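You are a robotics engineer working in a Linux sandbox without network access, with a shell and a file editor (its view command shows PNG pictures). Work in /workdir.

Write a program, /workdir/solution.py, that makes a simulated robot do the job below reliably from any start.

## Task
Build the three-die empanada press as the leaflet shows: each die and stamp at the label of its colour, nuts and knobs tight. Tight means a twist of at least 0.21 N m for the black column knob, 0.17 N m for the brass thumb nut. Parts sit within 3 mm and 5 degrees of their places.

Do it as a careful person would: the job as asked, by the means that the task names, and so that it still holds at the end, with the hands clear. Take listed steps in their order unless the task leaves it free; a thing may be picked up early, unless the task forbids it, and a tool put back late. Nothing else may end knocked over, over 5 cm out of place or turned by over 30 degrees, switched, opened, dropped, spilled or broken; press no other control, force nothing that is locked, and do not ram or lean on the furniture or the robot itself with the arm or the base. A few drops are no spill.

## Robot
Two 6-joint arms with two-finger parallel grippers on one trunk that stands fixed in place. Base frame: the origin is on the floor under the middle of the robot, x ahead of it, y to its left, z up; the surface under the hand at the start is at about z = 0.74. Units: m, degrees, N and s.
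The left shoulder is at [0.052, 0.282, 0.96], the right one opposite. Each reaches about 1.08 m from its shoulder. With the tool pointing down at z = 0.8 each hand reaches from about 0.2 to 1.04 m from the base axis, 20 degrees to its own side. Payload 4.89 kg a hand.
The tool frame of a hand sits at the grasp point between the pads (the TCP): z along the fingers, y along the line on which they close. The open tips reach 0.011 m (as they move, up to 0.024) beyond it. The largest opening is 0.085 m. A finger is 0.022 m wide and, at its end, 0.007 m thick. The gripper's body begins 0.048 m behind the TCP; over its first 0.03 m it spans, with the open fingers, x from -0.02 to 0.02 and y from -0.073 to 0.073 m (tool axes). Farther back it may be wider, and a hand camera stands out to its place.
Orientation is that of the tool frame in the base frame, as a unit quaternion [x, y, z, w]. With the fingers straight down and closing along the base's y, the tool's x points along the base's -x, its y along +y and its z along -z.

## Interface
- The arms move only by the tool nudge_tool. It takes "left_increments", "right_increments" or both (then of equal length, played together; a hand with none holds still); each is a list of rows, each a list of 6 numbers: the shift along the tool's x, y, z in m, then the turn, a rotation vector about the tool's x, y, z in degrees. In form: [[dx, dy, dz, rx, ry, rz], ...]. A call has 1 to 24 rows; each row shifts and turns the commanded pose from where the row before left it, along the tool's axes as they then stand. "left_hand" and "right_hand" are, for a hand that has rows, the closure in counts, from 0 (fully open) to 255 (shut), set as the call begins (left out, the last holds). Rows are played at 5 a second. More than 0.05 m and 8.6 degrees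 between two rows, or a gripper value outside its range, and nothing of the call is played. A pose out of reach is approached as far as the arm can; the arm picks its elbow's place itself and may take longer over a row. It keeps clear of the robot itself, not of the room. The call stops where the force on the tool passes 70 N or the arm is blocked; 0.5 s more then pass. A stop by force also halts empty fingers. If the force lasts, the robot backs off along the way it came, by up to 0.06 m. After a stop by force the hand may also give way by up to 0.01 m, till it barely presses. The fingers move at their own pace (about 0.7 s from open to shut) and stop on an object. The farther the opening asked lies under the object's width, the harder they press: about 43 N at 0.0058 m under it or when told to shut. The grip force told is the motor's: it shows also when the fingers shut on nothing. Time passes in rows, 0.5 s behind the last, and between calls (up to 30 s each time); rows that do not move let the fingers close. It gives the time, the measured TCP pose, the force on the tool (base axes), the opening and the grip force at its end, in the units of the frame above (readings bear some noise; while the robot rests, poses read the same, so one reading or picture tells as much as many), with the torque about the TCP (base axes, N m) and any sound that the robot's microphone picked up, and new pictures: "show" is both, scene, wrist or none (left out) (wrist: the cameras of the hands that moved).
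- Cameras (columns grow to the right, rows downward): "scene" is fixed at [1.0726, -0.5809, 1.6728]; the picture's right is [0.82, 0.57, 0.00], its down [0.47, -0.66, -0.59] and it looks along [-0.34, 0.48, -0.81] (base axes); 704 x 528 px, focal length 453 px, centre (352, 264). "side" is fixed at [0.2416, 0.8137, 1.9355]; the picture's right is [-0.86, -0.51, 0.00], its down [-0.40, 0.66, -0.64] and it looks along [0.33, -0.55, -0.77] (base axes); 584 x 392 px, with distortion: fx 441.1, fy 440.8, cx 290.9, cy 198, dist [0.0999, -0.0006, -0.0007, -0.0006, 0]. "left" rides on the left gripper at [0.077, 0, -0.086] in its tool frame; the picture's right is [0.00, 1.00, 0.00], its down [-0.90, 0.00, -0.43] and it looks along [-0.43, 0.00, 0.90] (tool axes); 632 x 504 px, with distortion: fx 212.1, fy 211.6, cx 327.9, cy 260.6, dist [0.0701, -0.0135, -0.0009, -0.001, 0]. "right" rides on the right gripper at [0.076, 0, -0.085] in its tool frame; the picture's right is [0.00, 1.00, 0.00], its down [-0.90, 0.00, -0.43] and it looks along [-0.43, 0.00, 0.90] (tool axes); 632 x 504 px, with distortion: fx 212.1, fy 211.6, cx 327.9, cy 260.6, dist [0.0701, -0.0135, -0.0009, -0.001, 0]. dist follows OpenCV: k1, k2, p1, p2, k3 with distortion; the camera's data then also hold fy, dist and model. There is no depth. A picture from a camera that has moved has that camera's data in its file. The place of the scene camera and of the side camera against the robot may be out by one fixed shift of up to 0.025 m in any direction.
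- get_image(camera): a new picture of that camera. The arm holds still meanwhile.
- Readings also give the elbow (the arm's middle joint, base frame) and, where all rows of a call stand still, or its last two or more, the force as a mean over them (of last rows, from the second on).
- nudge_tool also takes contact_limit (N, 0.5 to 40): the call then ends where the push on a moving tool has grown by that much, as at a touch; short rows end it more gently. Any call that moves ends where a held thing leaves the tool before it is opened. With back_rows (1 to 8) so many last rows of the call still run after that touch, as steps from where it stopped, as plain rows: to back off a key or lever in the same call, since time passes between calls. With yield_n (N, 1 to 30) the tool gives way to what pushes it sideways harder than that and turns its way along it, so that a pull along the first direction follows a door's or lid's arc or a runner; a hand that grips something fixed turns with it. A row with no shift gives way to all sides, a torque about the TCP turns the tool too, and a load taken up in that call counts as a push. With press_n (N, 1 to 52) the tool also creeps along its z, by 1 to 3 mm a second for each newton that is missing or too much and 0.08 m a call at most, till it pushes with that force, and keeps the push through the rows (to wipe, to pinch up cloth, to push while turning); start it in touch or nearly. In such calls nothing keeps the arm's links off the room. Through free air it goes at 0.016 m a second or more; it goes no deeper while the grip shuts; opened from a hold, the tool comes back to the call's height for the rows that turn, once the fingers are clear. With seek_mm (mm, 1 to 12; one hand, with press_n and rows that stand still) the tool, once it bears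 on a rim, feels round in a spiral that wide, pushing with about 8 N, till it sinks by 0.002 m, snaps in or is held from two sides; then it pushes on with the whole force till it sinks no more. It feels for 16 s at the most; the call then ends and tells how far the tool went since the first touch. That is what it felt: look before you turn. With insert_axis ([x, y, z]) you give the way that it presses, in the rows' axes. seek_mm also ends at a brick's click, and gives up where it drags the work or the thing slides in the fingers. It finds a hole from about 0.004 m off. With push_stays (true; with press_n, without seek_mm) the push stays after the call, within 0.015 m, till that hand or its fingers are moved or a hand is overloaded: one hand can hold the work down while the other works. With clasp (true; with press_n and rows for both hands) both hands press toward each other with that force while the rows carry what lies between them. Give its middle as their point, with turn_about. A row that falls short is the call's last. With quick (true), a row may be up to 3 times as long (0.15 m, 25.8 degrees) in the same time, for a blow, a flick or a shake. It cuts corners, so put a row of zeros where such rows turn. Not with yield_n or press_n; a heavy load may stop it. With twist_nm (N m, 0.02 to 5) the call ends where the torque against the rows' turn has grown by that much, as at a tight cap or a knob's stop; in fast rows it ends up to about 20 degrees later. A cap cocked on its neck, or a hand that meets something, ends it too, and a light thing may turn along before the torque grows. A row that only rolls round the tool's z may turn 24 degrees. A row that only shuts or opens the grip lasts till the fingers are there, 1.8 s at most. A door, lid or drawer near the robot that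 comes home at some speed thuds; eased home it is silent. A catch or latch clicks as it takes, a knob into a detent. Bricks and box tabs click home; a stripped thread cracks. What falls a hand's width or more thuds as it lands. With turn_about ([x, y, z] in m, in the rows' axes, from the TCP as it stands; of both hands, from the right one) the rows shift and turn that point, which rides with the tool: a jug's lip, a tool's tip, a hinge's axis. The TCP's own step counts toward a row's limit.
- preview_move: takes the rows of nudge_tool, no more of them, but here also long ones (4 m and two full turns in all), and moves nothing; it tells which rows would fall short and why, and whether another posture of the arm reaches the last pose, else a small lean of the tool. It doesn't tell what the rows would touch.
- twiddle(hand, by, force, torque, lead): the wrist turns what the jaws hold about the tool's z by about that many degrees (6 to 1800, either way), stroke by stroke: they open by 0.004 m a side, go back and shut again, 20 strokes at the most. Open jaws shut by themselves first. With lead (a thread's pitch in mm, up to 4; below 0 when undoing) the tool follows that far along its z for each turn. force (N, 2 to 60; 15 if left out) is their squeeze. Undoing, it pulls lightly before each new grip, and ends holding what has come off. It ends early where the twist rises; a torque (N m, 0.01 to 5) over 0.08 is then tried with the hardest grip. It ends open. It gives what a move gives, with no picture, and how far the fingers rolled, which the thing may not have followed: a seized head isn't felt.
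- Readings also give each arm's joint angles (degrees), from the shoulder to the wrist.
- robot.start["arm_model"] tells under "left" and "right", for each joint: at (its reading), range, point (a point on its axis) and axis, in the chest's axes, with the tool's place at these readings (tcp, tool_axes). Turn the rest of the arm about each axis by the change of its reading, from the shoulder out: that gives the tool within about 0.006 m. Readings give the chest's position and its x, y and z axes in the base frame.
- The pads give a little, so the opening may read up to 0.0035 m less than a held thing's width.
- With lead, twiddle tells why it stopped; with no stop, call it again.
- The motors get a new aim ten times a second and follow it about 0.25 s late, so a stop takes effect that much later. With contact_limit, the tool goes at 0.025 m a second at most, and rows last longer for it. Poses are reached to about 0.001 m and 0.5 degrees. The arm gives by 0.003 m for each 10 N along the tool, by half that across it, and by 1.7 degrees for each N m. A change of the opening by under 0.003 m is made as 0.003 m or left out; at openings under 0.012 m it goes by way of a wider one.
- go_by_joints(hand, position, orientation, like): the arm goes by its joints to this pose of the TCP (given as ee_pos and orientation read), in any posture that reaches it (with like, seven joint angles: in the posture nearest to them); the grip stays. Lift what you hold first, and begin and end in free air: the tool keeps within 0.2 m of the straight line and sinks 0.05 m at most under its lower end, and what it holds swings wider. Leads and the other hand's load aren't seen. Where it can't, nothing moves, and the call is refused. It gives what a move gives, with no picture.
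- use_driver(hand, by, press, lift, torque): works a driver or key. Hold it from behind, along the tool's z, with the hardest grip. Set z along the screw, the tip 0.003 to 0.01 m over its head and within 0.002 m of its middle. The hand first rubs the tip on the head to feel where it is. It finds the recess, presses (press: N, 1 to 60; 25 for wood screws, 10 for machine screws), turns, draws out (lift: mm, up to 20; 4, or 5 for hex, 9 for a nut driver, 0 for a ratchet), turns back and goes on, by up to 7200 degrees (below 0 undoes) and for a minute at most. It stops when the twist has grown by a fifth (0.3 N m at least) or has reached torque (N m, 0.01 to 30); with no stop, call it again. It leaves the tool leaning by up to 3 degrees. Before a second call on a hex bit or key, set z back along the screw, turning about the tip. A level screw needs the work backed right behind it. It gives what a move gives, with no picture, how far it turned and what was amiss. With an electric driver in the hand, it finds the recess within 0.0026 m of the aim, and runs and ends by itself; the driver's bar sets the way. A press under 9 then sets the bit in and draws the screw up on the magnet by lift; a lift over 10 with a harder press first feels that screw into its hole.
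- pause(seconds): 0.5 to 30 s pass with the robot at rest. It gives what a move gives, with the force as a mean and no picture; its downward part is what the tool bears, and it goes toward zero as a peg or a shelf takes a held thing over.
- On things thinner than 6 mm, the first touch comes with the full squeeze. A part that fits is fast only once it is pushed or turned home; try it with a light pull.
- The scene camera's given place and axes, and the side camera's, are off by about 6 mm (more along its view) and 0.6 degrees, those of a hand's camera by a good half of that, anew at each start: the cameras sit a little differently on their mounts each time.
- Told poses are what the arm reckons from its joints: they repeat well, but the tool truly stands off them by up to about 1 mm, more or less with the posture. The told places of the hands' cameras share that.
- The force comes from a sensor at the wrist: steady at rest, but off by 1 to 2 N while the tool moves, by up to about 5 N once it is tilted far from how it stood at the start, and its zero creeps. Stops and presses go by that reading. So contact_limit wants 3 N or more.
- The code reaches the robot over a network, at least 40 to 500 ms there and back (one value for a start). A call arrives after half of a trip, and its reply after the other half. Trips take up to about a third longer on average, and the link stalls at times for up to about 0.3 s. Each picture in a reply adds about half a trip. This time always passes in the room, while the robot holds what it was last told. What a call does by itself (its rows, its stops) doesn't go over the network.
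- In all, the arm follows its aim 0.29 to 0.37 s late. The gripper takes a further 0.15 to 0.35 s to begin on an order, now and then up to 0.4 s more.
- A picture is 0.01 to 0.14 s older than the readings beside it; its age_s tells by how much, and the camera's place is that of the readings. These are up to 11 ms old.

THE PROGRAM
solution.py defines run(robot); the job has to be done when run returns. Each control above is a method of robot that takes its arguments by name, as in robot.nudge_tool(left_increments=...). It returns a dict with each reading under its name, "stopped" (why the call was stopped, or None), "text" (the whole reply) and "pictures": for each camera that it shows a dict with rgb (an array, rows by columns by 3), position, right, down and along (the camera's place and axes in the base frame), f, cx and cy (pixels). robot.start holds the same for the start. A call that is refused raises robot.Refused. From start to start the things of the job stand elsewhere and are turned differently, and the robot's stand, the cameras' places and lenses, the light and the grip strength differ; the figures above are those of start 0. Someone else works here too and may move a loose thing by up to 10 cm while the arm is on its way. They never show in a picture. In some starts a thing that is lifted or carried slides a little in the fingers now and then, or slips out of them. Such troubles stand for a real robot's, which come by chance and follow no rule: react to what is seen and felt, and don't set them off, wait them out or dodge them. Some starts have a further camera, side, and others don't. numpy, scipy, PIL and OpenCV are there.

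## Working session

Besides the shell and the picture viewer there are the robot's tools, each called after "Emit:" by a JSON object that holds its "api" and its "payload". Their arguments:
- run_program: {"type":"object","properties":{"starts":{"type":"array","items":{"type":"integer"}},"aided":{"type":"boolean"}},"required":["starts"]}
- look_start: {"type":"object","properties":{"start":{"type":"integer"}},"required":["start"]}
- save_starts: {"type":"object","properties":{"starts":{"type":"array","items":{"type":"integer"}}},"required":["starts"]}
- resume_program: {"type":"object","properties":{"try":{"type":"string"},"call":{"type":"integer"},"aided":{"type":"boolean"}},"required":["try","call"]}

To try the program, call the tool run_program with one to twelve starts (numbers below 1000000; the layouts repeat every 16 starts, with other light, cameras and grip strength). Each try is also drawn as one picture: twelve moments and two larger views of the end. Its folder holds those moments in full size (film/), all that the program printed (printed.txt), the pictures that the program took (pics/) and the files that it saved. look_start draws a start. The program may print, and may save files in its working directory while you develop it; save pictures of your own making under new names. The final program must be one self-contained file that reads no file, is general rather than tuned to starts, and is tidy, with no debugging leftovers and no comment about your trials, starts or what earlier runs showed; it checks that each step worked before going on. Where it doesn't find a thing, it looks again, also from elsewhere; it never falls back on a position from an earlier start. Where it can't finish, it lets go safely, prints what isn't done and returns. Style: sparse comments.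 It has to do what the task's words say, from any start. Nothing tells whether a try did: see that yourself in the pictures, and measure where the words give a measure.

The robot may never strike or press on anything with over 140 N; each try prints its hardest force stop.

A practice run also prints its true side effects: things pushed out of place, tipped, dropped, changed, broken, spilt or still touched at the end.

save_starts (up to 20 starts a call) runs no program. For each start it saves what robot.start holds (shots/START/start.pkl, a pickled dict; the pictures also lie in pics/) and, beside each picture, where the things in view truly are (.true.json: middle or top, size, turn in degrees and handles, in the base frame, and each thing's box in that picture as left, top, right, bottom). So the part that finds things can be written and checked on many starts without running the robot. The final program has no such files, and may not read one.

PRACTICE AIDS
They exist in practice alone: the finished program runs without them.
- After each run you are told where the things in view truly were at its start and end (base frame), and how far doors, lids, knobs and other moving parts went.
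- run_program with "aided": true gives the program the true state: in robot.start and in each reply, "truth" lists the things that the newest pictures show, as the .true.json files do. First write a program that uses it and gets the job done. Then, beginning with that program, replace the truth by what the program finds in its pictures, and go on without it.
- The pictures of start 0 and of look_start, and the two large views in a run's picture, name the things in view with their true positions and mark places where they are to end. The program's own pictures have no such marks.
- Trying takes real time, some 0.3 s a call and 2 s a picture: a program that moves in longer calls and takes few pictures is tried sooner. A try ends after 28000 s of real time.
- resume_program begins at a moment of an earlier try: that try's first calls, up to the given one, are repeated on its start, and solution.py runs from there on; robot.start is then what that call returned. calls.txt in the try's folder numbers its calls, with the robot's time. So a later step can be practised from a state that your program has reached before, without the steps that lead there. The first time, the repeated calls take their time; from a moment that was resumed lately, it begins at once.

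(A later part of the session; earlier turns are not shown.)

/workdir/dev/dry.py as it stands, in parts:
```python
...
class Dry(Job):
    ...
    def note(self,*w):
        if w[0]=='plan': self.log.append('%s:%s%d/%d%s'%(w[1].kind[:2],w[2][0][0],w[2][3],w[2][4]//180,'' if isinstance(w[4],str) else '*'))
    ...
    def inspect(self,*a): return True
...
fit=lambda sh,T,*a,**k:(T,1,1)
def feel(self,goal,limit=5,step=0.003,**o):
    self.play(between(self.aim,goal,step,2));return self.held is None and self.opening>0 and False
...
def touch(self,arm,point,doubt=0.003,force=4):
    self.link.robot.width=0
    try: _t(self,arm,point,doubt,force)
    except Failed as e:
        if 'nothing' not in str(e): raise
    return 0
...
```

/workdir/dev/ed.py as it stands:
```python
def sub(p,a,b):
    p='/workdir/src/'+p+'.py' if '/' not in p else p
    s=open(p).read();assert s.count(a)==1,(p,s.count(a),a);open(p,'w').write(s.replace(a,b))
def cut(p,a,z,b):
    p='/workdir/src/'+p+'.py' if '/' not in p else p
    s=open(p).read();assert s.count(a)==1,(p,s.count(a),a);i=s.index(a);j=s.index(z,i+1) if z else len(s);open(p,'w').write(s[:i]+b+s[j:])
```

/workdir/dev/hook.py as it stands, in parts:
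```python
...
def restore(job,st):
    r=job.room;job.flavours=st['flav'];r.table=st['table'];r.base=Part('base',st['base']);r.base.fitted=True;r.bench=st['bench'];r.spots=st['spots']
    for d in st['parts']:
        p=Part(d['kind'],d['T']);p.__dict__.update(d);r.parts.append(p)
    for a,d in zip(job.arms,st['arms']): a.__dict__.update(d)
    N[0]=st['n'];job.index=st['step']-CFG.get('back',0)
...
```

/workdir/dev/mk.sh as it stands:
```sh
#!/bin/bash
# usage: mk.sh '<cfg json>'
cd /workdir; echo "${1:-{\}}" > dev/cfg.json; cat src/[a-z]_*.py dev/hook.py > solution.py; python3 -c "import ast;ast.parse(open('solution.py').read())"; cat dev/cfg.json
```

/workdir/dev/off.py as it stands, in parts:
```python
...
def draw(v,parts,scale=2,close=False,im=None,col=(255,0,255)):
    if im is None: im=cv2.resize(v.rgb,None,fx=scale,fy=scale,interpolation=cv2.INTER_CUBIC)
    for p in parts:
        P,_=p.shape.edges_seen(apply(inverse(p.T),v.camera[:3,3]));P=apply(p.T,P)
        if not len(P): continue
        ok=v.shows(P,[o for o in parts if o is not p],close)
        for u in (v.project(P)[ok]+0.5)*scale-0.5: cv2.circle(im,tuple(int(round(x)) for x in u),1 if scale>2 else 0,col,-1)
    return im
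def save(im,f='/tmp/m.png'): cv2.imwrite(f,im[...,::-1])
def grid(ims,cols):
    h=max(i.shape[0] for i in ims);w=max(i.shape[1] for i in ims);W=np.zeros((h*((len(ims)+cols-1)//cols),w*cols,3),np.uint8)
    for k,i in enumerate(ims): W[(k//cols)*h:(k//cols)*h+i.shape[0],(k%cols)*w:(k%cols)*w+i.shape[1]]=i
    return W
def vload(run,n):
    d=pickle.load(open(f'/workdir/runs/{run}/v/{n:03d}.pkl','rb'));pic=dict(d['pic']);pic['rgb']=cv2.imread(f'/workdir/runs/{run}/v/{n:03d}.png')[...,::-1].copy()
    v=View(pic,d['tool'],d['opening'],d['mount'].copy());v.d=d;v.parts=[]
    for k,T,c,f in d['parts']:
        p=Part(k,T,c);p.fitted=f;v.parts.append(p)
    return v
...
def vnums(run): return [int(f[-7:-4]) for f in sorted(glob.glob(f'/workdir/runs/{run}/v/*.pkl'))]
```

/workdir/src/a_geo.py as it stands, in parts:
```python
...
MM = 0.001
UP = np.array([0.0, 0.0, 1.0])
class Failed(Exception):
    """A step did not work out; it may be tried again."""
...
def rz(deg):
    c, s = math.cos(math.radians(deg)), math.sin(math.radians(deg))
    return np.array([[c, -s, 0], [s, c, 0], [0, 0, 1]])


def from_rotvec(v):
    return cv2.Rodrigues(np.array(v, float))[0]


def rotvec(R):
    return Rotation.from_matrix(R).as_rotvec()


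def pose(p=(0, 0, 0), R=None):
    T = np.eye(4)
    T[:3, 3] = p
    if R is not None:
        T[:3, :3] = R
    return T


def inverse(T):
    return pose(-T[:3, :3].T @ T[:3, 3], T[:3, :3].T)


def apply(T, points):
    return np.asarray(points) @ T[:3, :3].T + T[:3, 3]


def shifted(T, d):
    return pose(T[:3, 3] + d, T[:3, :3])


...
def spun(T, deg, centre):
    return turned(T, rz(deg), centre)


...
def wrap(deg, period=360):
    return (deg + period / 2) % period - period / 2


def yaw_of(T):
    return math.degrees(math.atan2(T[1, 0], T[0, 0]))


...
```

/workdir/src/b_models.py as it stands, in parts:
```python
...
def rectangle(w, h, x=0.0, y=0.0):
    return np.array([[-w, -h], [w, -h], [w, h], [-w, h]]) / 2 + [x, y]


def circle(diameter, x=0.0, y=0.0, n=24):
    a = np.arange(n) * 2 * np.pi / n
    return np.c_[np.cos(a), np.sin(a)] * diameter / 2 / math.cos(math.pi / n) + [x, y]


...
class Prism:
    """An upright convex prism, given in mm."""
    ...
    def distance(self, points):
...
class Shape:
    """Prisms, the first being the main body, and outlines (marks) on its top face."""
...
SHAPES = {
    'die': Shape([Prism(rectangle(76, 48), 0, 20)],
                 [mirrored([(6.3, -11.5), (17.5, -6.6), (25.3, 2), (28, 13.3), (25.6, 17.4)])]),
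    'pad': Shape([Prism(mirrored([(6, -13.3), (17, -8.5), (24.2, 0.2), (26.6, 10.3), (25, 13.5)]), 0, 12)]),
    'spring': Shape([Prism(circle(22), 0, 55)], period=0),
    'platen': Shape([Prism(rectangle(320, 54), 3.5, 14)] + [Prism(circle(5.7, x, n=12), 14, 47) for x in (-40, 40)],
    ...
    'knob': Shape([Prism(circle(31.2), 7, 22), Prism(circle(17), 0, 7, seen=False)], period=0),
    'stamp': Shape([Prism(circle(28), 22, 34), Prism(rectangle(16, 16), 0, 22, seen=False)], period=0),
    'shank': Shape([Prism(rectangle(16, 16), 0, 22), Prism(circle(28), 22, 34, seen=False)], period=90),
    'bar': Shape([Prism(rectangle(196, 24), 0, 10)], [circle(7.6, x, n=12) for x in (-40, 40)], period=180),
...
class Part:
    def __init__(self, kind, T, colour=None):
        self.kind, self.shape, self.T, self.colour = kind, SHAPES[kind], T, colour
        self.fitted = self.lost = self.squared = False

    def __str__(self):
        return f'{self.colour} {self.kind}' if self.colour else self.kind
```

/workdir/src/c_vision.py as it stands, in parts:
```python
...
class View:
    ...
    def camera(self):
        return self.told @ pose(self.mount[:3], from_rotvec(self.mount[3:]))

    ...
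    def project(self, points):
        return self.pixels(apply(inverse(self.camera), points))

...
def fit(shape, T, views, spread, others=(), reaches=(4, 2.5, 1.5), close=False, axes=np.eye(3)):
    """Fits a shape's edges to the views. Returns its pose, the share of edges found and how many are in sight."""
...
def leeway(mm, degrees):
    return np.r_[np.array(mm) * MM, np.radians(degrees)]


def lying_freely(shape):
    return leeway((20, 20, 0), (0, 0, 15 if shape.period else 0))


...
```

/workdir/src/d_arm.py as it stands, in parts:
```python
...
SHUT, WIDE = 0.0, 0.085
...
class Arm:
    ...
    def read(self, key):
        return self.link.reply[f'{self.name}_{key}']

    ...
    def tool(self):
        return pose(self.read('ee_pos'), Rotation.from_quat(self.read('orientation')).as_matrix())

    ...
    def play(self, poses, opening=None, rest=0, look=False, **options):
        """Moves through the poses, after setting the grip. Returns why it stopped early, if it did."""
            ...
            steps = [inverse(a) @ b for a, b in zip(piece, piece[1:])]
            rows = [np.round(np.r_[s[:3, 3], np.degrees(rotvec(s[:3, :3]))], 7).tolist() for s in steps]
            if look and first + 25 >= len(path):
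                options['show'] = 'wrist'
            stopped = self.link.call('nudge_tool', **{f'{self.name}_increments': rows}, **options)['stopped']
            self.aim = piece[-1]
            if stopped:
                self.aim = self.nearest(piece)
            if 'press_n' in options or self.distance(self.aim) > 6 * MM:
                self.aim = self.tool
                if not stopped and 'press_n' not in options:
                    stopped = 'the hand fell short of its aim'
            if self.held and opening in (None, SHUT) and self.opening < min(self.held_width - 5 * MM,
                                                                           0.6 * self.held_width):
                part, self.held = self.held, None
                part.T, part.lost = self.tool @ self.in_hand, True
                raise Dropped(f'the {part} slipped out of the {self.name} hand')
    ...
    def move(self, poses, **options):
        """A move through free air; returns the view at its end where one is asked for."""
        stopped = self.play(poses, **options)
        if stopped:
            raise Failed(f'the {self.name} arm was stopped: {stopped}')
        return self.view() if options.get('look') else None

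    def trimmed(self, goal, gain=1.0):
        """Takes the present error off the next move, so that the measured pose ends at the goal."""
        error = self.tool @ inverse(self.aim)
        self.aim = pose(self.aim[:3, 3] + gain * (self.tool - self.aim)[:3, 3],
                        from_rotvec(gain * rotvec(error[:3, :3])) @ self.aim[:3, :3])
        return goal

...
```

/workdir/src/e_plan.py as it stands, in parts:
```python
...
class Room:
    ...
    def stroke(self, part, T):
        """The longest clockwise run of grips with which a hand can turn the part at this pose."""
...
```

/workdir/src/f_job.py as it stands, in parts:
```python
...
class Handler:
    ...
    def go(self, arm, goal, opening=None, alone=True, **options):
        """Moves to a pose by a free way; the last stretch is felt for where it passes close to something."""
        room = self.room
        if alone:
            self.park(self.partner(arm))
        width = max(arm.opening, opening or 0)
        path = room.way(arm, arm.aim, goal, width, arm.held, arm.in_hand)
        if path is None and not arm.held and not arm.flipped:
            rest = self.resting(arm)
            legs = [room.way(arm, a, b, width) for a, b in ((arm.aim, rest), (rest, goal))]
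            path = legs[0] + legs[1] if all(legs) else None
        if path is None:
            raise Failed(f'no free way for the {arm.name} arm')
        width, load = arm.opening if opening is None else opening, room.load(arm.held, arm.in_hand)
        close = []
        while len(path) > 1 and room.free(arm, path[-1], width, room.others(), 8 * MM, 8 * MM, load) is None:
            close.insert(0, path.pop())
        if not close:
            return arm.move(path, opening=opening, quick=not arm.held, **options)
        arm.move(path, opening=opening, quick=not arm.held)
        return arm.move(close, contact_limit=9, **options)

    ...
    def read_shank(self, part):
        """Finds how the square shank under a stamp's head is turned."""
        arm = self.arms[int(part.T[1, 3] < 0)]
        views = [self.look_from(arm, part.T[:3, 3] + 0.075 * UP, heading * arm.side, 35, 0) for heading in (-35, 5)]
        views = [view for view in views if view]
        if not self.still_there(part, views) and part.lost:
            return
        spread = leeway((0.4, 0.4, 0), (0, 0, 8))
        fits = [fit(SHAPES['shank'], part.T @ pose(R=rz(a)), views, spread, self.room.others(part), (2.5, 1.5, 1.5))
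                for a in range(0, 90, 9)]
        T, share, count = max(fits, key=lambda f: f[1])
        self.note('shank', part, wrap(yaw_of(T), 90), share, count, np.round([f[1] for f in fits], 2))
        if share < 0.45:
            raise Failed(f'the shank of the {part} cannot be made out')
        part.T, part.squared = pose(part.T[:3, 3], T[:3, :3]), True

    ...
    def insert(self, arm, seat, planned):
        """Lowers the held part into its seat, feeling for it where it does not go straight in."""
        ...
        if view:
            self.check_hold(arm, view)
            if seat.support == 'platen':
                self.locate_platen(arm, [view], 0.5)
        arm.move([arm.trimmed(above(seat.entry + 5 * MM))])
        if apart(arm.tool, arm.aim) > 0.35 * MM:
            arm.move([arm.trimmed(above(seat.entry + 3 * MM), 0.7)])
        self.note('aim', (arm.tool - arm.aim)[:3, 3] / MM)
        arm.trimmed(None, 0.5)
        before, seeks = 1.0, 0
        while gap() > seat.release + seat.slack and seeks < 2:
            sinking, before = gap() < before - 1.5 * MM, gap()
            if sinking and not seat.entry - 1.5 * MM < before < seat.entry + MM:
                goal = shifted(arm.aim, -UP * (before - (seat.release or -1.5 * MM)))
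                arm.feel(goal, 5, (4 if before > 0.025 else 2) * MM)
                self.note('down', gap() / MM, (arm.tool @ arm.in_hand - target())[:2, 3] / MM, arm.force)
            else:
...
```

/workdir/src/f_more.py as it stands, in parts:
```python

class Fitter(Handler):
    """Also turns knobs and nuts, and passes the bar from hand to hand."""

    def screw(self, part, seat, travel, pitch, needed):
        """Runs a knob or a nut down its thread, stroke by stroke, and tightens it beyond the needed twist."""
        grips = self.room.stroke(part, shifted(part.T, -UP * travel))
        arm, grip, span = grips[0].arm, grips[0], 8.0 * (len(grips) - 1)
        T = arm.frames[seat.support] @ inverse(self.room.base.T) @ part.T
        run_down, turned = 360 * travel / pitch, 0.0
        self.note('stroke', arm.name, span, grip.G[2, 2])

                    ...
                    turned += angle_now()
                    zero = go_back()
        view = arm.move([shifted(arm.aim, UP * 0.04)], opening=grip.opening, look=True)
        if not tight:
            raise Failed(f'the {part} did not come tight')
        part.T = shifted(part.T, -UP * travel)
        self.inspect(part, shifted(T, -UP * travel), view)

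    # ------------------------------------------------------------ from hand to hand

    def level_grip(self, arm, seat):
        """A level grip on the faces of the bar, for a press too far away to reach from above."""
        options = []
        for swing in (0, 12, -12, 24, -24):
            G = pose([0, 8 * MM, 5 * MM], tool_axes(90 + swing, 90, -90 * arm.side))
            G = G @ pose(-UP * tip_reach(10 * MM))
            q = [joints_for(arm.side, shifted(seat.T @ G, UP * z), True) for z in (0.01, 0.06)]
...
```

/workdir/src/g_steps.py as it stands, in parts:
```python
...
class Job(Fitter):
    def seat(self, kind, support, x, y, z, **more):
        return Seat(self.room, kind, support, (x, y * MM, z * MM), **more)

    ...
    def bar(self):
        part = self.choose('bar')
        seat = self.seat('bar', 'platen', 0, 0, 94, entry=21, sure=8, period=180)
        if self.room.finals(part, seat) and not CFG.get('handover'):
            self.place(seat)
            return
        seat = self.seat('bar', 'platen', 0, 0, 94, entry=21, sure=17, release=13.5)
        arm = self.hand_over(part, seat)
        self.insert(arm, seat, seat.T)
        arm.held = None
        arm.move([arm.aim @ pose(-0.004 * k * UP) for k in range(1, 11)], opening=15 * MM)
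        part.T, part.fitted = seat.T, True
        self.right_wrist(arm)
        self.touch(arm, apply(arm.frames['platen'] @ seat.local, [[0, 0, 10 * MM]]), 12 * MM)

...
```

```bash
cd /workdir/dev; cat > /tmp/a.py <<'E'
exec(open('off.py').read())
ims=[]
for run,ns,yaw in(('019_start13',(294,295),-100),('020_start14',(305,306),-147)):
  for n in ns:
    v=vload(run,n);p=[p for p in v.parts if p.kind=='stamp' and p.colour=='red'][0]
    u=v.project(apply(p.T,[[0,0,0.015]]))[0];print(u,v.camera[:3,3]-p.T[:3,3])
    s=7;x,y=int(u[0])-36,int(u[1])-40
    ims.append(cv2.resize(v.rgb,None,fx=s,fy=s,interpolation=cv2.INTER_CUBIC)[y*s:(y+80)*s,x*s:(x+72)*s])
save(grid(ims,2))
E
python3 /tmp/a.py
```

```text
[326.75521498 232.3436074 ] [-0.09011062 -0.06317855  0.09917651]
[327.67000419 232.44314961] [-0.1095584   0.0101547   0.09887309]
[334.58877969 232.28261083] [-0.09310388 -0.07003271  0.10299763]
[335.13574243 231.72132208] [-0.11609049  0.00603478  0.10401763]
```

View /tmp/m.png

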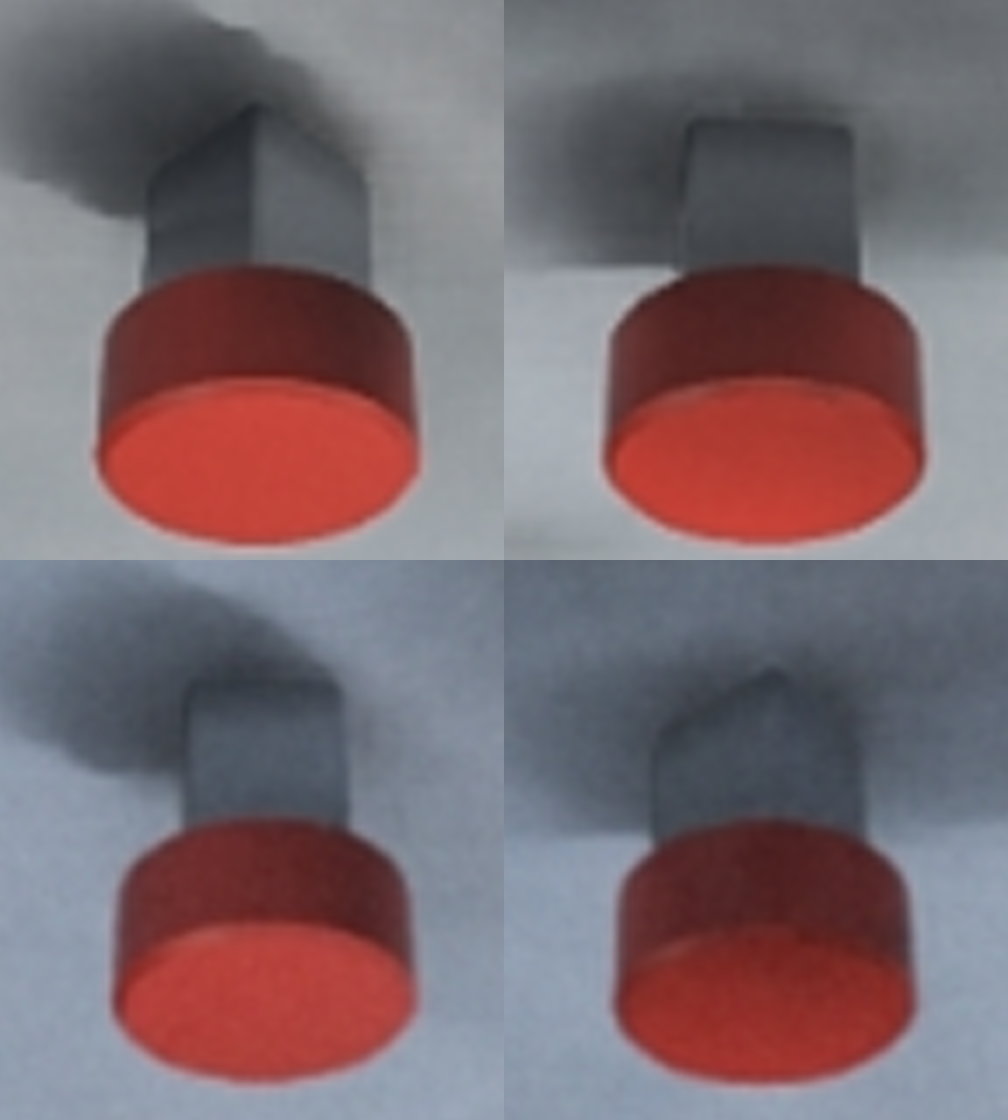

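```bash
cd /workdir/dev; cat > /tmp/a.py <<'E'
exec(open('off.py').read())
for s in (14.6,15,15.4):
 for h in (21,22,23):
  SH=Shape([Prism(rectangle(s, s), 0, h), Prism(circle(28), h, 34, seen=False)], period=90)
  out=[]
  for run,ns,yaw in(('019_start13',(294,295),-100),('020_start14',(305,306),-147)):
    vs=[vload(run,n) for n in ns];p=[p for p in vs[0].parts if p.kind=='stamp' and p.colour=='red'][0]
    T,sh,c=fit(p.shape,p.T,vs,lying_freely(p.shape),[],(7,4,2.5,1.5))
    fits=[fit(SH,T@pose(R=rz(a)),vs,leeway((0.4,0.4,0),(0,0,8)),[],(2.5,1.5,1.5)) for a in range(0,90,9)]
    B,share,count=max(fits,key=lambda f:f[1])
    out.append('%5.1f %.2f %s %s'%(wrap(yaw_of(B)-yaw,90),share,((B-T)[:2,3]/MM).round(1),[int(wrap(yaw_of(f[0])-yaw,90)) for f in fits if f[1]>share-0.12]))
  print(s,h,' | '.join(out))
E
python3 /tmp/a.py
```

```text
14.6 21   0.5 0.71 [ 0.1 -0. ] [2, -2, 0, 0] |  -2.7 0.58 [0.  0.2] [-4, -2, 0]
14.6 22   0.5 0.71 [0.1 0. ] [2, -2, 0, 0] |  -3.0 0.58 [0.  0.1] [-4, -3, 0]
14.6 23   0.6 0.72 [ 0.1 -0. ] [2, -2, 0, 0] |   0.4 0.56 [0.1 0.3] [-4, -3, 0]
15 21   0.7 0.74 [ 0. -0.] [2, 0, 1] |  -2.1 0.63 [0.1 0.2] [-3, -2, 0]
15 22   1.6 0.77 [0.1 0.1] [2, 0, 1] |  -2.3 0.62 [0.1 0.2] [-3, -2, 0]
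15 23   1.8 0.78 [0.  0.1] [2, 0, 1] |  -1.9 0.60 [0.1 0.1] [-2, -1, 0]
15.4 21   1.8 0.72 [0.1 0.1] [4, 0, 1] |  -1.5 0.57 [0.1 0.1] [-4, -1, -1]
15.4 22   0.8 0.71 [ 0.1 -0. ] [4, 0, 1] |  -1.3 0.59 [0.1 0.1] [-4, -1, 0]
15.4 23   1.6 0.72 [0.1 0.1] [4, 0, 1] |  -0.9 0.59 [0.1 0.1] [-3, 0, 0]
```

```bash
cd /workdir; cat > /tmp/e.py <<'E'
exec(open('dev/ed.py').read())
sub('b_models',"Prism(rectangle(16, 16), 0, 22, seen=False)","Prism(rectangle(15, 15), 0, 22, seen=False)")
sub('b_models',"Shape([Prism(rectangle(16, 16), 0, 22), ","Shape([Prism(rectangle(15, 15), 0, 22), ")
sub('b_models',"        self.fitted = self.lost = self.squared = False\n","        self.fitted = self.lost = self.squared = False\n        self.turned = 0.0\n")
sub('d_arm',"self.distance(self.aim) > 6 * MM:","self.distance(self.aim) > 12 * MM:")
cut('d_arm','    def trimmed(','    def feel(','''    def trim(self, gain=1.0):
        """Takes the present error off the next move, so that it is the measured pose that ends at the goal."""
        error = self.tool @ inverse(self.aim)
        self.aim = pose(self.aim[:3, 3] + gain * (self.tool - self.aim)[:3, 3],
                        from_rotvec(gain * rotvec(error[:3, :3])) @ self.aim[:3, :3])

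    def trimmed(self, goal, gain=1.0):
        self.trim(gain)
        return goal

''')
sub('f_job',"arm.trimmed(None, 0.5)","arm.trim(0.5)")
sub('f_job',"        width = max(arm.opening, opening or 0)\n","        arm.trim()\n        width = max(arm.opening, opening or 0)\n")
sub('f_job',"0.075 * UP, heading * arm.side, 35, 0) for heading in (-35, 5)]","0.062 * UP, heading * arm.side, 35, 0)\n                 for heading in (-40, -12, 16)]")
sub('f_job',"""        if share < 0.45:
            raise Failed(f'the shank""","""        if share < 0.35:
            raise Failed(f'the shank""")
cut('f_more','\n\nclass Fitter','    # ------------------------------------------------------------ from hand','''
# ---------------------------------------------------------------- turning knobs and nuts

class Strokes:
    """One hand that turns a knob or a nut clockwise, lets go, and goes back for the next stroke."""

    def __init__(self, part, T, grips, travel, pitch):
        self.part, self.T, self.travel, self.run_down = part, T, travel, 360 * travel / pitch
        self.arm, self.grip, self.span = grips[0].arm, grips[0], 8.0 * (len(grips) - 1)
        self.marks = np.linspace(0, self.span, math.ceil(self.span / 20) + 1)
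        self.zero = np.zeros(len(self.marks))

    def at(self, angle, further=0.0):
        sunk = self.travel * min(1.0, (self.part.turned + further) / self.run_down)
        return shifted(spun(self.T @ self.grip.G, -angle, self.T[:3, 3]), -UP * sunk)

    def angle(self):
        return self.span / 2 - wrap(yaw_of(self.arm.tool @ inverse(self.at(0))) + self.span / 2)

    def twist(self):
        arm = self.arm
        moment = arm.read('moment') + np.cross(arm.tool[:3, 3] - self.T[:3, 3], arm.read('wrist_force'))
        return moment[2] - np.interp(self.angle(), self.marks, self.zero)

    def take_zero(self):
        """The sensor's zero shifts with the posture, so it is read along the stroke with the fingers open."""
        readings = []
        for angle in self.marks[::-1]:
            self.arm.move([self.at(angle)], rest=1)
            readings.insert(0, self.twist())
        self.zero = np.array(readings)

    def go_back(self):
        angle = self.angle()
        self.part.turned += angle
        self.arm.move([self.at(a) for a in np.r_[np.arange(angle, 0, -16)[1:], 0]], opening=self.grip.opening,
                      quick=True, rest=1)
        self.arm.trim()
        self.zero += 0.5 * self.twist()

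    def turn(self, needed):
        """One stroke. Returns whether it met resistance."""
        rise = (self.zero - np.minimum.accumulate(self.zero)).max()
        stopped = self.arm.play([self.at(a, a) for a in np.arange(8, self.span + 1, 8)], opening=SHUT,
                                twist_nm=0.85 * needed + rise)
        self.note('turn', self.part.turned, self.angle(), self.twist(), self.arm.opening / MM, bool(stopped))
        if abs(self.arm.opening - self.grip.width) > 5 * MM:
            raise Failed(f'the {self.part} is not between the fingers')
        return bool(stopped) or self.twist() > 0.8 * needed

    def tighten(self, needed):
        """Turns in small steps, reading the twist at rest. Returns whether it rose well above the needed one."""
        twists = []
        for angle in np.arange(3, min(self.span, 70), 3):
            self.arm.play([self.at(angle)], opening=None if twists else SHUT, rest=1)
            twists.append(self.twist())
            if min(twists[-2:]) > 1.7 * needed and len(twists) > 1 or len(twists) > 6 and max(twists) < 0.6 * needed:
                break
        self.note('creep', self.part.turned, np.round(twists, 2), self.arm.opening / MM)
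        return np.sort(twists)[-2] > 1.3 * needed


class Fitter(Handler):
    """Also turns knobs and nuts, and passes the bar from hand to hand."""

    def screw(self, part, seat, travel, pitch, needed):
        """Runs a knob or a nut down its thread and tightens it."""
        grips = self.room.stroke(part, shifted(seat.T, -UP * travel))
        arm = grips[0].arm
        T = arm.frames[seat.support] @ seat.local
        strokes = Strokes(part, T, grips, travel, pitch)
        strokes.note = self.note
        self.go(arm, shifted(strokes.at(strokes.span), UP * 0.03), strokes.grip.opening)
        arm.feel(arm.trimmed(strokes.at(strokes.span)), 6)
        strokes.take_zero()
        self.note('stroke', arm.name, strokes.span, strokes.grip.G[2, 2], np.round(strokes.zero, 2))
        limit, tight = max(part.turned, strokes.run_down) + 900, False
        while not tight and part.turned < limit:
            resisted = strokes.turn(needed)
            strokes.go_back()
            if part.turned > strokes.run_down * (0.7 if resisted else 1.05):
                tight = strokes.tighten(needed)
                if not tight:
                    strokes.go_back()
        view = arm.move([shifted(arm.aim, UP * 0.04)], opening=strokes.grip.opening, look=True)
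        if not tight:
            raise Failed(f'the {part} did not come tight')
        part.T, T = shifted(seat.T, -UP * travel), shifted(T, -UP * travel)
        self.inspect(part, T, view)
        self.touch(arm, apply(T, [UP * part.shape.height]), 7 * MM)

''')
sub('g_steps',"seat = self.seat('bar', 'platen', 0, 0, 94, entry=21, sure=8, period=180)","seat = self.seat('bar', 'platen', 0, 0, 94, entry=21, sure=8, period=180)")
E
python3 /tmp/e.py; grep -n "def stroke" -A3 src/e_plan.py; python3 - <<'E'
s=open('/workdir/dev/dry.py').read()
print('ok')
E
cd dev; python3 dry.py 0 14
```

```text
221:    def stroke(self, part, T):
222-        """The longest clockwise run of grips with which a hand can turn the part at this pose."""
223-        _, z, width, _ = GRIPS[part.kind][0]
224-        best, parts = (0, []), self.others(part)
ok
0 16s rows 1833 calls 211 di:l45/1 di:l35/1* di:r45/1 di:r45/1 pa:l22/1 pa:l15/0 pa:r35/1 sp:l45/1 sp:l45/1 pl:l45/1 co:l45/1 co:r45/1 kn:r45/1 [l14/160] kn:r45/1 [r29/144] st:r45/1 st:l45/1 st:l45/1 ba:l45/1 nu:r45/1 [l29/136] nu:l45/1 [l47/120]
14 10s rows 1837 calls 211 di:l47/0 di:l52/1 di:l47/0 pa:l45/1 pa:l47/0 pa:l47/0 sp:l45/1 sp:l52/1 pl:l45/1 co:l52/1 co:r45/1 kn:l45/1 [l47/112] kn:r45/1 [r47/72] st:l45/1 st:l45/1 st:r45/1 HAND ba:r35/1 nu:l45/1 [l47/88] nu:r52/1 [l47/56]
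```

```bash
cd /workdir; python3 - <<'E'
exec(open('dev/ed.py').read())
sub('/workdir/dev/hook.py',"p=Part(d['kind'],d['T']);p.__dict__.update(d)","p=Part(d['kind'],d['T']);p.__dict__.update(d)") 
E
dev/mk.sh '{"resume":[["019_start13",292]]}'
```

```text
{"resume":[["019_start13",292]]}
```

Emit:
{"api": "resume_program", "payload": {"try": "019_start13", "call": 292}}

```text
start 13: the program ran to its end; ended at 1489 s after 189 calls; force stops 0; side effects: none; picture: runs/022_start13/film.png
truly, at the start (base frame, m): red empanada die middle [0.716, 0.121, 0.75], turned 150.0 degrees; ejector pad middle [1.014, 0.201, 0.746], turned 98.0 degrees; red flavour stamp middle [0.681, -0.309, 0.757], turned -100.0 degrees; yellow empanada die middle [0.83, 0.127, 0.75], turned 76.0 degrees; ejector pad middle [0.672, 0.394, 0.746], turned 17.0 degrees; yellow flavour stamp middle [0.759, -0.382, 0.757], turned -86.0 degrees; green empanada die middle [0.862, 0.322, 0.75], turned -68.0 degrees; ejector pad middle [0.637, 0.213, 0.746], turned -102.0 degrees; green flavour stamp middle [0.749, -0.469, 0.757], turned -34.0 degrees; crimping platen middle [0.652, -0.105, 0.763], turned -88.0 degrees; blue clamp bar middle [0.759, -0.108, 0.745], turned 84.0 degrees; return spring middle [0.836, 0.025, 0.767], turned 24.0 degrees; stop collar middle [0.777, -0.293, 0.744], turned 82.0 degrees; return spring middle [0.827, 0.433, 0.767], turned 91.0 degrees; stop collar middle [0.644, -0.502, 0.744], turned -176.0 degrees; black column knob middle [0.661, -0.42, 0.751], turned -66.0 degrees
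truly, at the end (base frame, m): red empanada die middle [0.93, 0.01, 0.768], turned -90.0 degrees; red flavour stamp middle [0.929, 0.009, 0.818], turned -90.0 degrees; yellow empanada die middle [0.93, -0.07, 0.768], turned -90.0 degrees; ejector pad middle [0.932, 0.01, 0.773], turned -91.0 degrees; yellow flavour stamp middle [0.929, -0.071, 0.818], turned -90.0 degrees; green empanada die middle [0.93, -0.15, 0.768], turned -90.0 degrees; ejector pad middle [0.934, -0.071, 0.773], turned -89.0 degrees; green flavour stamp middle [0.929, -0.15, 0.818], turned -3.0 degrees; crimping platen middle [0.93, -0.07, 0.831], turned -90.0 degrees; blue clamp bar middle [0.929, -0.07, 0.84], turned 90.0 degrees; return spring middle [0.929, -0.216, 0.785], turned 10.0 degrees; stop collar middle [0.93, 0.074, 0.828], turned 97.0 degrees; return spring middle [0.93, 0.074, 0.785], turned 76.0 degrees; stop collar middle [0.93, -0.215, 0.827], turned -157.0 degrees; black column knob middle [0.93, 0.075, 0.844], turned -57.0 degrees; brass thumb nut middle [0.93, -0.03, 0.854], turned -156.0 degrees
```

```bash
cd /workdir; cut -c1-200 runs/022_start13/log.txt | awk '!/turn/ || NR%3==0 || /True/'
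```

```text
292 903 resumed /workdir/runs/019_start13/state_292.pkl 0.00
296 918 refit red stamp [1.15 0.155] 0.00 0.76 123
296 918 shank red stamp -9.97 0.68 65 [0.68 0.45 0.26 0.19 0.26 0.28 0.28 0.3 0.66 0.68]
296 918 plan red stamp (left,(0.00,0.00),23.50,45,180) -90 direct
299 930 refit red stamp [0.5 0.366] 0.00 0.86 24
302 936 grasp red stamp [0 -0 -1.2] 28.00 23.90
304 942 hold red stamp [0.08 0.21 -0.91] [-0.1 -0.3 -0] 0.93 16
304 942 platen left [-0.29 -0.23 0.01] 0.06 0.76 107
306 945 aim [0.03 0.38 0.17]
307 947 down 0.48 [0.114 0.26] [0.6 -0.1 3.4]
308 949 inspect red stamp [0.27 0.11 -0.53] 0.38 0.00 1.00 24
308 949 DONE stamp 1 cpu 3
312 963 refit yellow stamp [1.2 0.4] 0.00 0.78 123
312 963 shank yellow stamp 3.75 0.63 59 [0.62 0.63 0.44 0.21 0.21 0.25 0.22 0.23 0.35 0.61]
312 963 plan yellow stamp (right,(0.00,0.00),23.50,35,180) 75 direct
313 968 refit yellow stamp [-0.703 -0.027] 0.00 0.89 24
316 974 grasp yellow stamp [-0.08 0.26 -0.23] 27.60 23.80
317 979 hold yellow stamp [-0.05 -0.12 -0.21] [0.06 0.05 0] 0.90 16
317 979 platen right [0.17 0.24 0] -0.00 0.71 123
319 982 aim [-0.06 0.4 -0.08]
320 985 down 0.02 [0.002 -0.596] [0.1 1.2 1.7]
321 988 inspect yellow stamp [-0.05 -0.6 0.14] 0.42 -0.00 0.94 24
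321 988 DONE stamp 2 cpu 4
324 999 refit green stamp [1.6 0.4] 0.00 0.75 123
324 999 shank green stamp -30.69 0.65 66 [0.25 0.29 0.26 0.26 0.55 0.54 0.65 0.65 0.65 0.29]
324 999 plan green stamp (right,(0.00,0.00),23.50,35,180) -30 direct
325 1004 refit green stamp [-0.931 -0.328] 0.00 0.87 24
328 1011 grasp green stamp [0.08 -0.36 -0.13] 28.00 23.50
329 1016 hold green stamp [-0.09 0.17 -0.42] [-0.08 0.05 0] 0.85 16
329 1016 platen right [0.04 0.33 0.01] -0.10 0.74 142
330 1017 aim [0.16 -0.09 0.17]
331 1020 down -0.22 [0.158 -0.72] [0.2 0.7 2.3]
332 1022 inspect green stamp [0.05 -0.55 -0.13] 0.45 0.00 0.98 24
332 1022 DONE stamp 3 cpu 6
332 1022 plan bar (right,(-60.00,0.00),1.50,35,180) 0 direct
333 1026 refit bar [0.658 -0.212] 0.26 0.83 90
336 1032 grasp bar [0.03 0.14 -0.04] 24.00 23.50
337 1036 hold bar [0.12 -0.59 0.7] [0.09 -0.11 -0.16] 0.94 80
337 1036 platen right [-0.14 0.09 -0.01] -0.00 0.83 46
339 1038 aim [-0.03 0.01 0.67]
340 1042 down 0.98 [0.364 -0.502] [-0.4 0.3 -0.2]
341 1045 inspect bar [0.42 -0.53 0.86] 0.70 0.21 0.90 87
341 1045 DONE bar cpu 6
341 1045 plan nut (right,(0.00,0.00),5,45,180) -15 direct
343 1054 refit nut [0.705 0.033] 0.00 0.84 35
346 1060 grasp nut [-0.09 0.17 -0.01] 23.20 24.10
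347 1065 hold nut [-0.78 0.24 -0.33] [-0.04 0.47 -0] 0.70 27
347 1065 platen right [0.2 -0.13 -0.04] 0.14 0.71 74
348 1066 aim [-0.15 -0.03 0.41]
349 1068 down -0.99 [0.049 -0.346] [0.7 1.9 2.8]
350 1071 inspect nut [0 -0.8 -2] 0.90 0.00 0.81 35
359 1091 stroke right 120.00 -0.87 [-0.04 -0.02 -0.08 -0.12 -0.15 -0.12 -0.08]
362 1103 turn 120.06 120.27 0.04 24.80 False
368 1127 turn 480.49 120.11 -0.01 24.80 False
374 1152 turn 840.48 120.26 0.01 24.80 False
380 1177 turn 1200.34 120.27 -0.02 24.80 False
386 1200 turn 1560.63 119.91 0.01 24.80 False
392 1225 turn 1920.45 119.76 0.01 24.80 False
396    ! stopped in row 12 (right hand): the torque grew by the amount asked; the commanded pose is now the measured one
396 1240 turn 2160.28 77.27 -0.32 23.20 True
411 1261 creep 2237.55 [0.16 0.21 0.21 0.17 0.09 0.07 0.03 0.01 -0.04 -0.06 0.22 0.28 0.39 0.37] 24.00
412 1263 inspect nut [0.41 0.65 -0.65] 2.33 0.00 0.75 41
414 1269 touch 0.15 [0.5 1.3 1]
415 1270 DONE nut 1 cpu 9
415 1270 plan nut (right,(0.00,0.00),5,45,180) 15 direct
416 1278 refit nut [0.206 0.426] 0.00 0.80 34
419 1284 grasp nut [0.68 -0.46 -0.81] 24.00 24.20
420 1288 hold nut [-0.37 0.06 -0.49] [-0.01 0.43 0] 0.75 26
420 1288 platen right [-0.07 0.24 0.01] -0.06 0.73 58
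421 1289 aim [0.24 -0.15 0.13]
422 1291 down -1.47 [-0.048 -0.85] [1.2 0.6 3]
423 1294 inspect nut [-0.37 -0.56 -0.98] 1.03 0.00 0.81 35
434 1317 stroke right 144.00 -0.87 [0.03 0 -0.04 -0.07 -0.14 -0.12 -0.09 -0.09 -0.06]
437 1330 turn 143.86 143.50 0.02 24.40 False
443 1358 turn 575.60 143.80 0.02 23.20 False
449 1386 turn 1007.58 144.14 0.01 23.20 False
455 1414 turn 1439.61 143.91 -0.02 23.20 False
461 1442 turn 1871.97 144.20 -0.06 23.20 False
465    ! stopped in row 19 (right hand): the torque grew by the amount asked; the commanded pose is now the measured one
465 1460 turn 2160.45 133.07 -0.11 24.80 True
477 1478 creep 2293.53 [0.13 0.2 0.11 0.12 0.1 0.06 0.04 -0.03 0.11 0.31 0.39] 23.60
478 1480 inspect nut [0.52 0.42 -0.58] 2.60 0.01 0.75 41
480 1488 touch 0.31 [1 0.9 3.6]
481 1489 DONE nut 2 cpu 12
```

View /workdir/runs/022_start13/film.png

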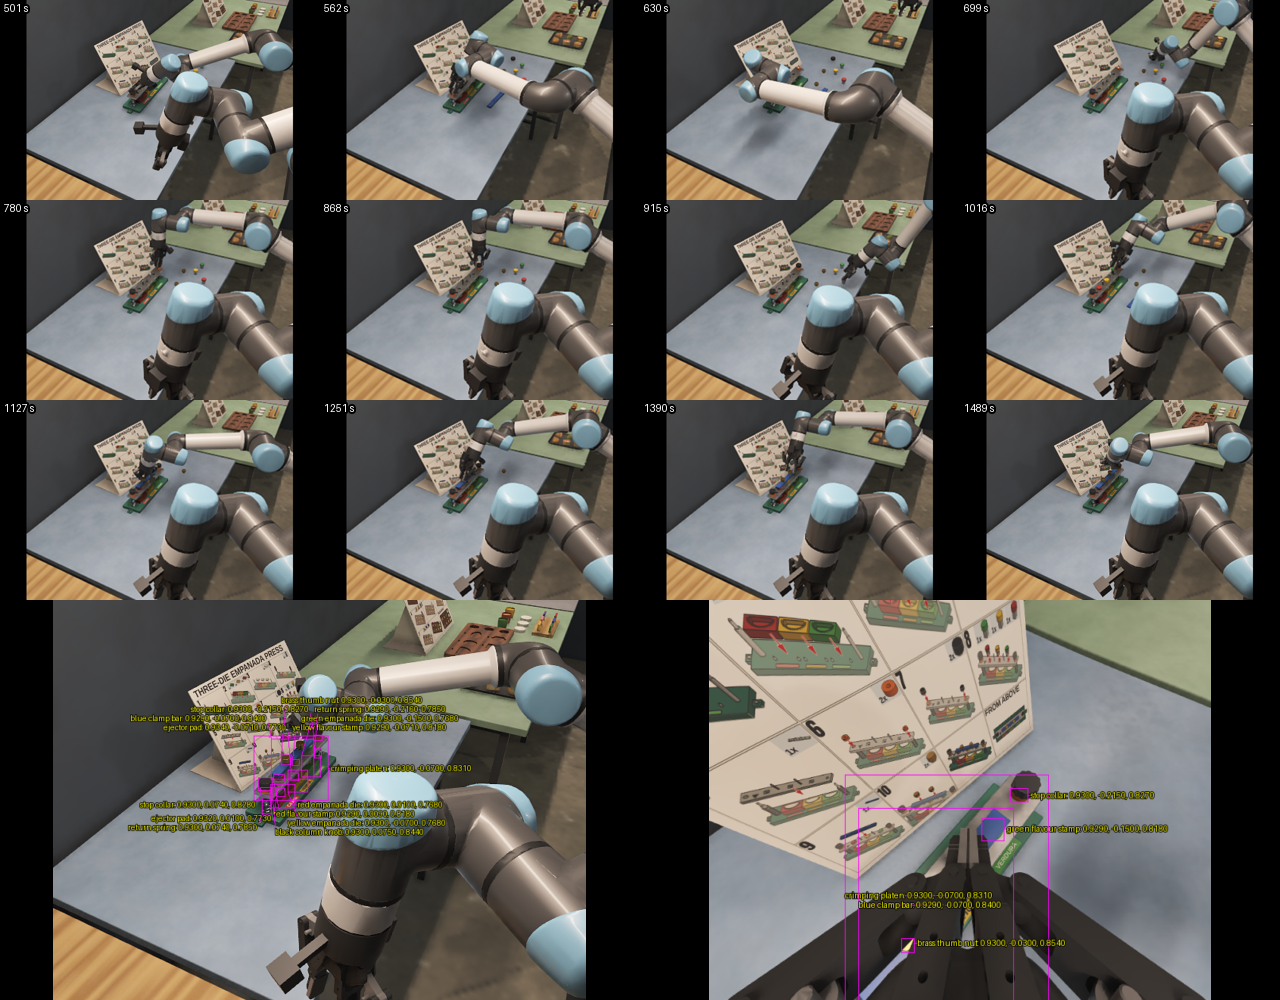

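```bash
cd /workdir; cat runs/01[45]_*/log.txt | grep -E 'inspect|touch' | cut -d' ' -f3- | sed 's/red //;s/green //;s/yellow //' | sort | awk '{printf "%s | ", $0; if (NR%2==0) print ""}' | sed 's/inspect //g' | head -70; echo; cat runs/01[45]_*/log.txt | grep -E ' hold ' | sed 's/red //;s/green //;s/yellow //' | awk '{print $4, $(NF-1), $NF}' | sort | awk '{a[$1]=a[$1]" "$2"/"$3} END{for(k in a) print k, a[k]}'
```

```text
  ! the left tool went since the first touch: [-0.0009, -0.0003, -0.0005] |   ! the left tool went since the first touch: [-0.0011, -0.0002, -0.0003] | 
  ! the left tool went since the first touch: [0.0, -0.0004, -0.0002] |   ! the left tool went since the first touch: [0.003, -0.0005, -0.0039] | stopped in row 2 (left hand): it sank and bears again, or is held from two sides; the commanded pose is now the measuone | 
  ! the left tool went since the first touch: [0.0036, -0.0001, -0.0034] | stopped in row 2 (left hand): it sank and bears again, or is held from two sides; the commanded pose is now the measuone | collar [-0.13 -0.76 0.5] 0.69 0.00 0.92 44 | 
collar [-0.18 -0.03 -0.57] 0.14 -0.00 0.81 36 | collar [0.04 -0.65 0.18] 0.06 -0.00 0.97 40 | 
collar [0.1 -0.08 0.05] 0.23 0.00 0.95 40 | collar [0.12 0.38 -0.98] 0.40 -0.00 0.90 46 | 
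collar [0.4 -0.01 -0.37] 0.12 0.00 0.93 43 | die [-0.06 -0.06 -0.99] 0.82 0.01 0.90 95 | 
die [-0.14 -0.4 -0.99] 0.64 -0.00 0.88 95 | die [-0.23 -0.16 0] 0.31 -0.07 0.96 95 | 
die [-0.35 -0.19 -0.8] 0.74 -0.11 0.91 95 | die [0.04 -0.39 -0.62] 0.68 -0.45 0.90 95 | 
die [0.07 -0.62 -0.44] 1.16 0.19 0.94 121 | die [0.09 0.54 -0.77] 1.04 0.43 0.93 95 | 
die [0.1 -0.3 -0.98] 1.13 -0.00 0.91 95 | die [0.1 0.26 0.4] 0.29 -0.20 0.95 118 | 
die [0.2 0.1 -1.1] 0.15 -0.16 0.86 95 | die [0.27 -0.37 -0.32] 0.16 -0.40 0.84 121 | 
die [0.28 -0.1 -0.57] 0.11 -0.02 0.90 121 | die [0.28 0.3 0.53] 0.16 -0.32 0.91 118 | 
die [0.37 -0.19 -0.31] 0.57 -0.05 0.94 95 | die [0.37 0.06 -0.64] 0.35 -0.05 0.92 95 | 
die [0.45 -0.05 -0.19] 0.34 0.87 0.82 121 | die [0.52 0.36 -0.75] 1.43 0.44 0.91 121 | 
die [0.6 -0.01 0.93] 0.89 0.34 0.94 95 | die [0.62 0.41 -0.01] 0.41 0.35 0.95 95 | 
die [0.68 -0.28 -0.44] 0.10 -0.42 0.87 121 | die [0.83 0.17 -0.58] 0.34 -0.24 0.91 121 | 
die [0.96 0.18 -0.69] 0.24 0.11 0.91 121 | knob [-0.08 -0.12 -0.17] 0.04 0.00 0.71 24 | 
knob [0.21 -0.4 -0.51] 0.23 0.00 0.74 24 | knob [0.21 0.08 -0.51] 0.18 0.00 0.81 24 | 
pad [-0.1 -0.63 -0.33] 0.86 0.82 0.99 36 | pad [-0.24 0.1 -0.22] 0.07 -0.12 0.99 36 | 
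pad [-0.3 -0.3 -1.3] 0.97 0.21 0.94 38 | pad [-0.34 -0.18 0.08] 0.17 -1.11 0.99 36 | 
pad [-0.41 -0.03 -0.35] 0.37 0.80 0.99 36 | pad [-0.5 -0.04 -0.25] 0.25 -0.19 0.97 36 | 
pad [-0.5 -0.4 -1.5] 0.46 1.08 0.94 38 | pad [-1.3 -0.2 0.5] 0.30 0.55 0.99 36 | 
pad [-1.3 -0.3 1] 0.33 -0.09 0.99 36 | pad [0.23 0.82 0.11] 0.83 0.41 0.99 36 | 
pad [0.51 -0.03 0.45] 0.10 0.29 0.99 36 | pad [0.69 -0.54 -0.55] 0.12 0.10 0.99 36 | 
pad [0.71 -0.04 -0.47] 0.18 0.69 0.98 36 | pad [1 -0.5 -0.5] 0.71 0.07 0.99 36 | 
pad [1 0.3 -1.5] 0.54 -0.14 0.99 36 | platen [-0.07 -0.28 -0.72] 0.35 0.09 0.86 107 | 
platen [-0.45 0.13 0.46] 0.37 -0.13 0.74 186 | platen [0.12 -0.13 0.07] 0.95 0.05 0.81 128 | 
platen [0.2 -0.6 -1.3] 0.52 0.09 0.82 136 | spring [0 -0 1.1] 0.45 -0.00 0.82 24 | 
spring [0.1 -0.2 -2.3] 0.77 0.00 0.61 45 | spring [0.4 0.7 -2.9] 1.23 -0.00 0.84 47 | 
spring [0.8 2.7 -1.4] 1.72 -0.00 0.79 46 | spring [1 -1 -1.6] 0.79 0.00 0.87 45 | 
spring [1.1 -0.8 -0.1] 0.67 -0.00 0.88 42 | spring [1.3 0.2 -2.7] 1.26 -0.01 0.67 47 | 
spring [1.4 2.6 -1] 3.48 0.01 0.79 46 | spring [2.6 1.4 0.5] 2.50 -0.03 0.78 44 | 
touch -0.04 [-0.3 -1.1 1.1] | touch -0.05 [0.1 1.8 1.5] | 
touch -0.07 [0.4 -0.3 -0.4] | touch -0.10 [-2.9 0.1 1.1] | 
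touch -0.14 [-0.4 -1.4 -0.3] | touch -0.15 [1.7 -0.2 2.2] | 
touch -0.20 [0.5 -0.1 0.9] | touch -0.20 [2.5 -0.4 2.9] | 
touch -0.24 [0.2 1.4 3.8] | touch -0.27 [-1.9 -0.8 1.1] | 
touch -0.30 [-0.2 1.5 4.1] | touch -0.30 [2.4 -1.3 -0.9] | 
touch -0.34 [0 1.4 1.7] | touch -0.34 [0.1 0.3 0.6] | 
touch -0.34 [0.5 -0.2 1.2] | touch -0.62 [-0.1 1.8 3.7] | 
touch -0.73 [2 -0.5 2.8] | touch -0.77 [-2.4 -0.4 0.9] | 
touch -0.78 [2.7 -2.3 0] | touch -0.91 [0.1 1.5 1.3] | 
touch -1.09 [-2.4 -0.2 1.1] | touch -1.11 [0.4 2.4 3.8] | 
touch -1.19 [1.9 1.9 0.6] | touch -1.20 [-3 0.4 1.1] | 
touch -1.27 [0.3 0.3 0.9] | touch -1.30 [1.5 1.5 1.4] | 
touch -1.36 [-2.4 -1.3 1.2] | touch -1.38 [0.5 0.3 0.9] | 
touch -1.46 [-1.6 -1.8 1.3] | touch 0.00 [-0.1 1.6 3.9] | 
touch 0.04 [-2.1 -1.8 1.5] | touch 0.04 [0.3 -0.6 0.4] | 
touch 0.10 [-0.2 -0.9 0.6] | touch 0.11 [-0.2 -1.1 0.1] | 
touch 0.13 [-1.1 -1.4 1.2] | touch 0.14 [-2.6 -0.9 1] | 
touch 0.16 [-0.1 -1.3 0.1] | 
pad  0.61/51 0.72/50 0.76/50 0.77/50 0.78/51 0.84/51 0.90/31 0.90/31 0.91/31 0.92/31 0.92/48 0.93/49 0.94/31 0.95/31 0.97/48
die  0.73/111 0.74/77 0.75/111 0.76/78 0.80/105 0.81/105 0.81/79 0.82/101 0.82/81 0.83/105 0.83/81 0.84/102 0.84/107 0.85/81 0.86/107 0.87/105 0.87/77 0.88/78 0.88/78 0.88/79 0.88/79 0.93/81
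platen  0.49/121 0.68/124 0.73/199 0.80/170
knob  0.59/20 0.62/16 0.64/20
spring  0.59/39 0.65/39 0.73/16 0.74/37 0.77/38 0.80/37 0.81/38 0.86/35 0.91/35
collar  0.82/36 0.86/28 0.92/38 0.93/39 0.95/35 0.97/35
```

```bash
cd /workdir/dev; cat > /tmp/a.py <<'E'
exec(open('off.py').read())
print(vnums('022_start13'))
ims=[]
for col,ns,yaw in(('red',(294,295,296),-100),('yellow',(310,311,312),-86),('green',(322,323,324),-34)):
  ns=[n for n in vnums('022_start13') if n<=ns[-1]][-3:]
  vs=[vload('022_start13',n) for n in ns];p=[p for p in vs[0].parts if p.kind=='stamp' and p.colour==col][0]
  T,sh,c=fit(p.shape,p.T,vs,lying_freely(p.shape),[],(7,4,2.5,1.5))
  P=Part('shank',pose(T[:3,3],rz(yaw)))
  for v in vs:
    u=v.project(apply(T,[[0,0,0.013]]))[0]
    s=6;x,y=int(u[0])-30,int(u[1])-34
    ims.append(draw(v,[P],s)[y*s:(y+48)*s,x*s:(x+60)*s])
    B,share,c=fit(SHAPES['shank'],P.T,[v],leeway((0.4,0.4,0),(0,0,8)),[],(2.5,1.5,1.5));print(col,round(wrap(yaw_of(B)-yaw,90),1),round(share,2),c)
save(grid(ims,3))
E
python3 /tmp/a.py
```

```text
[294, 295, 296, 299, 304, 308, 310, 311, 312, 313, 317, 321, 322, 323, 324, 325, 329, 332, 333, 337, 341, 343, 347, 350, 412, 416, 420, 423, 478]
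red 1.7 0.77 23
red -0.9 0.68 21
red -1.5 0.75 21
yellow -0.8 0.67 23
yellow -0.9 0.63 21
yellow -1.2 0.64 21
green 3.7 0.63 21
green 3.6 0.76 22
green 0.1 0.76 21
```

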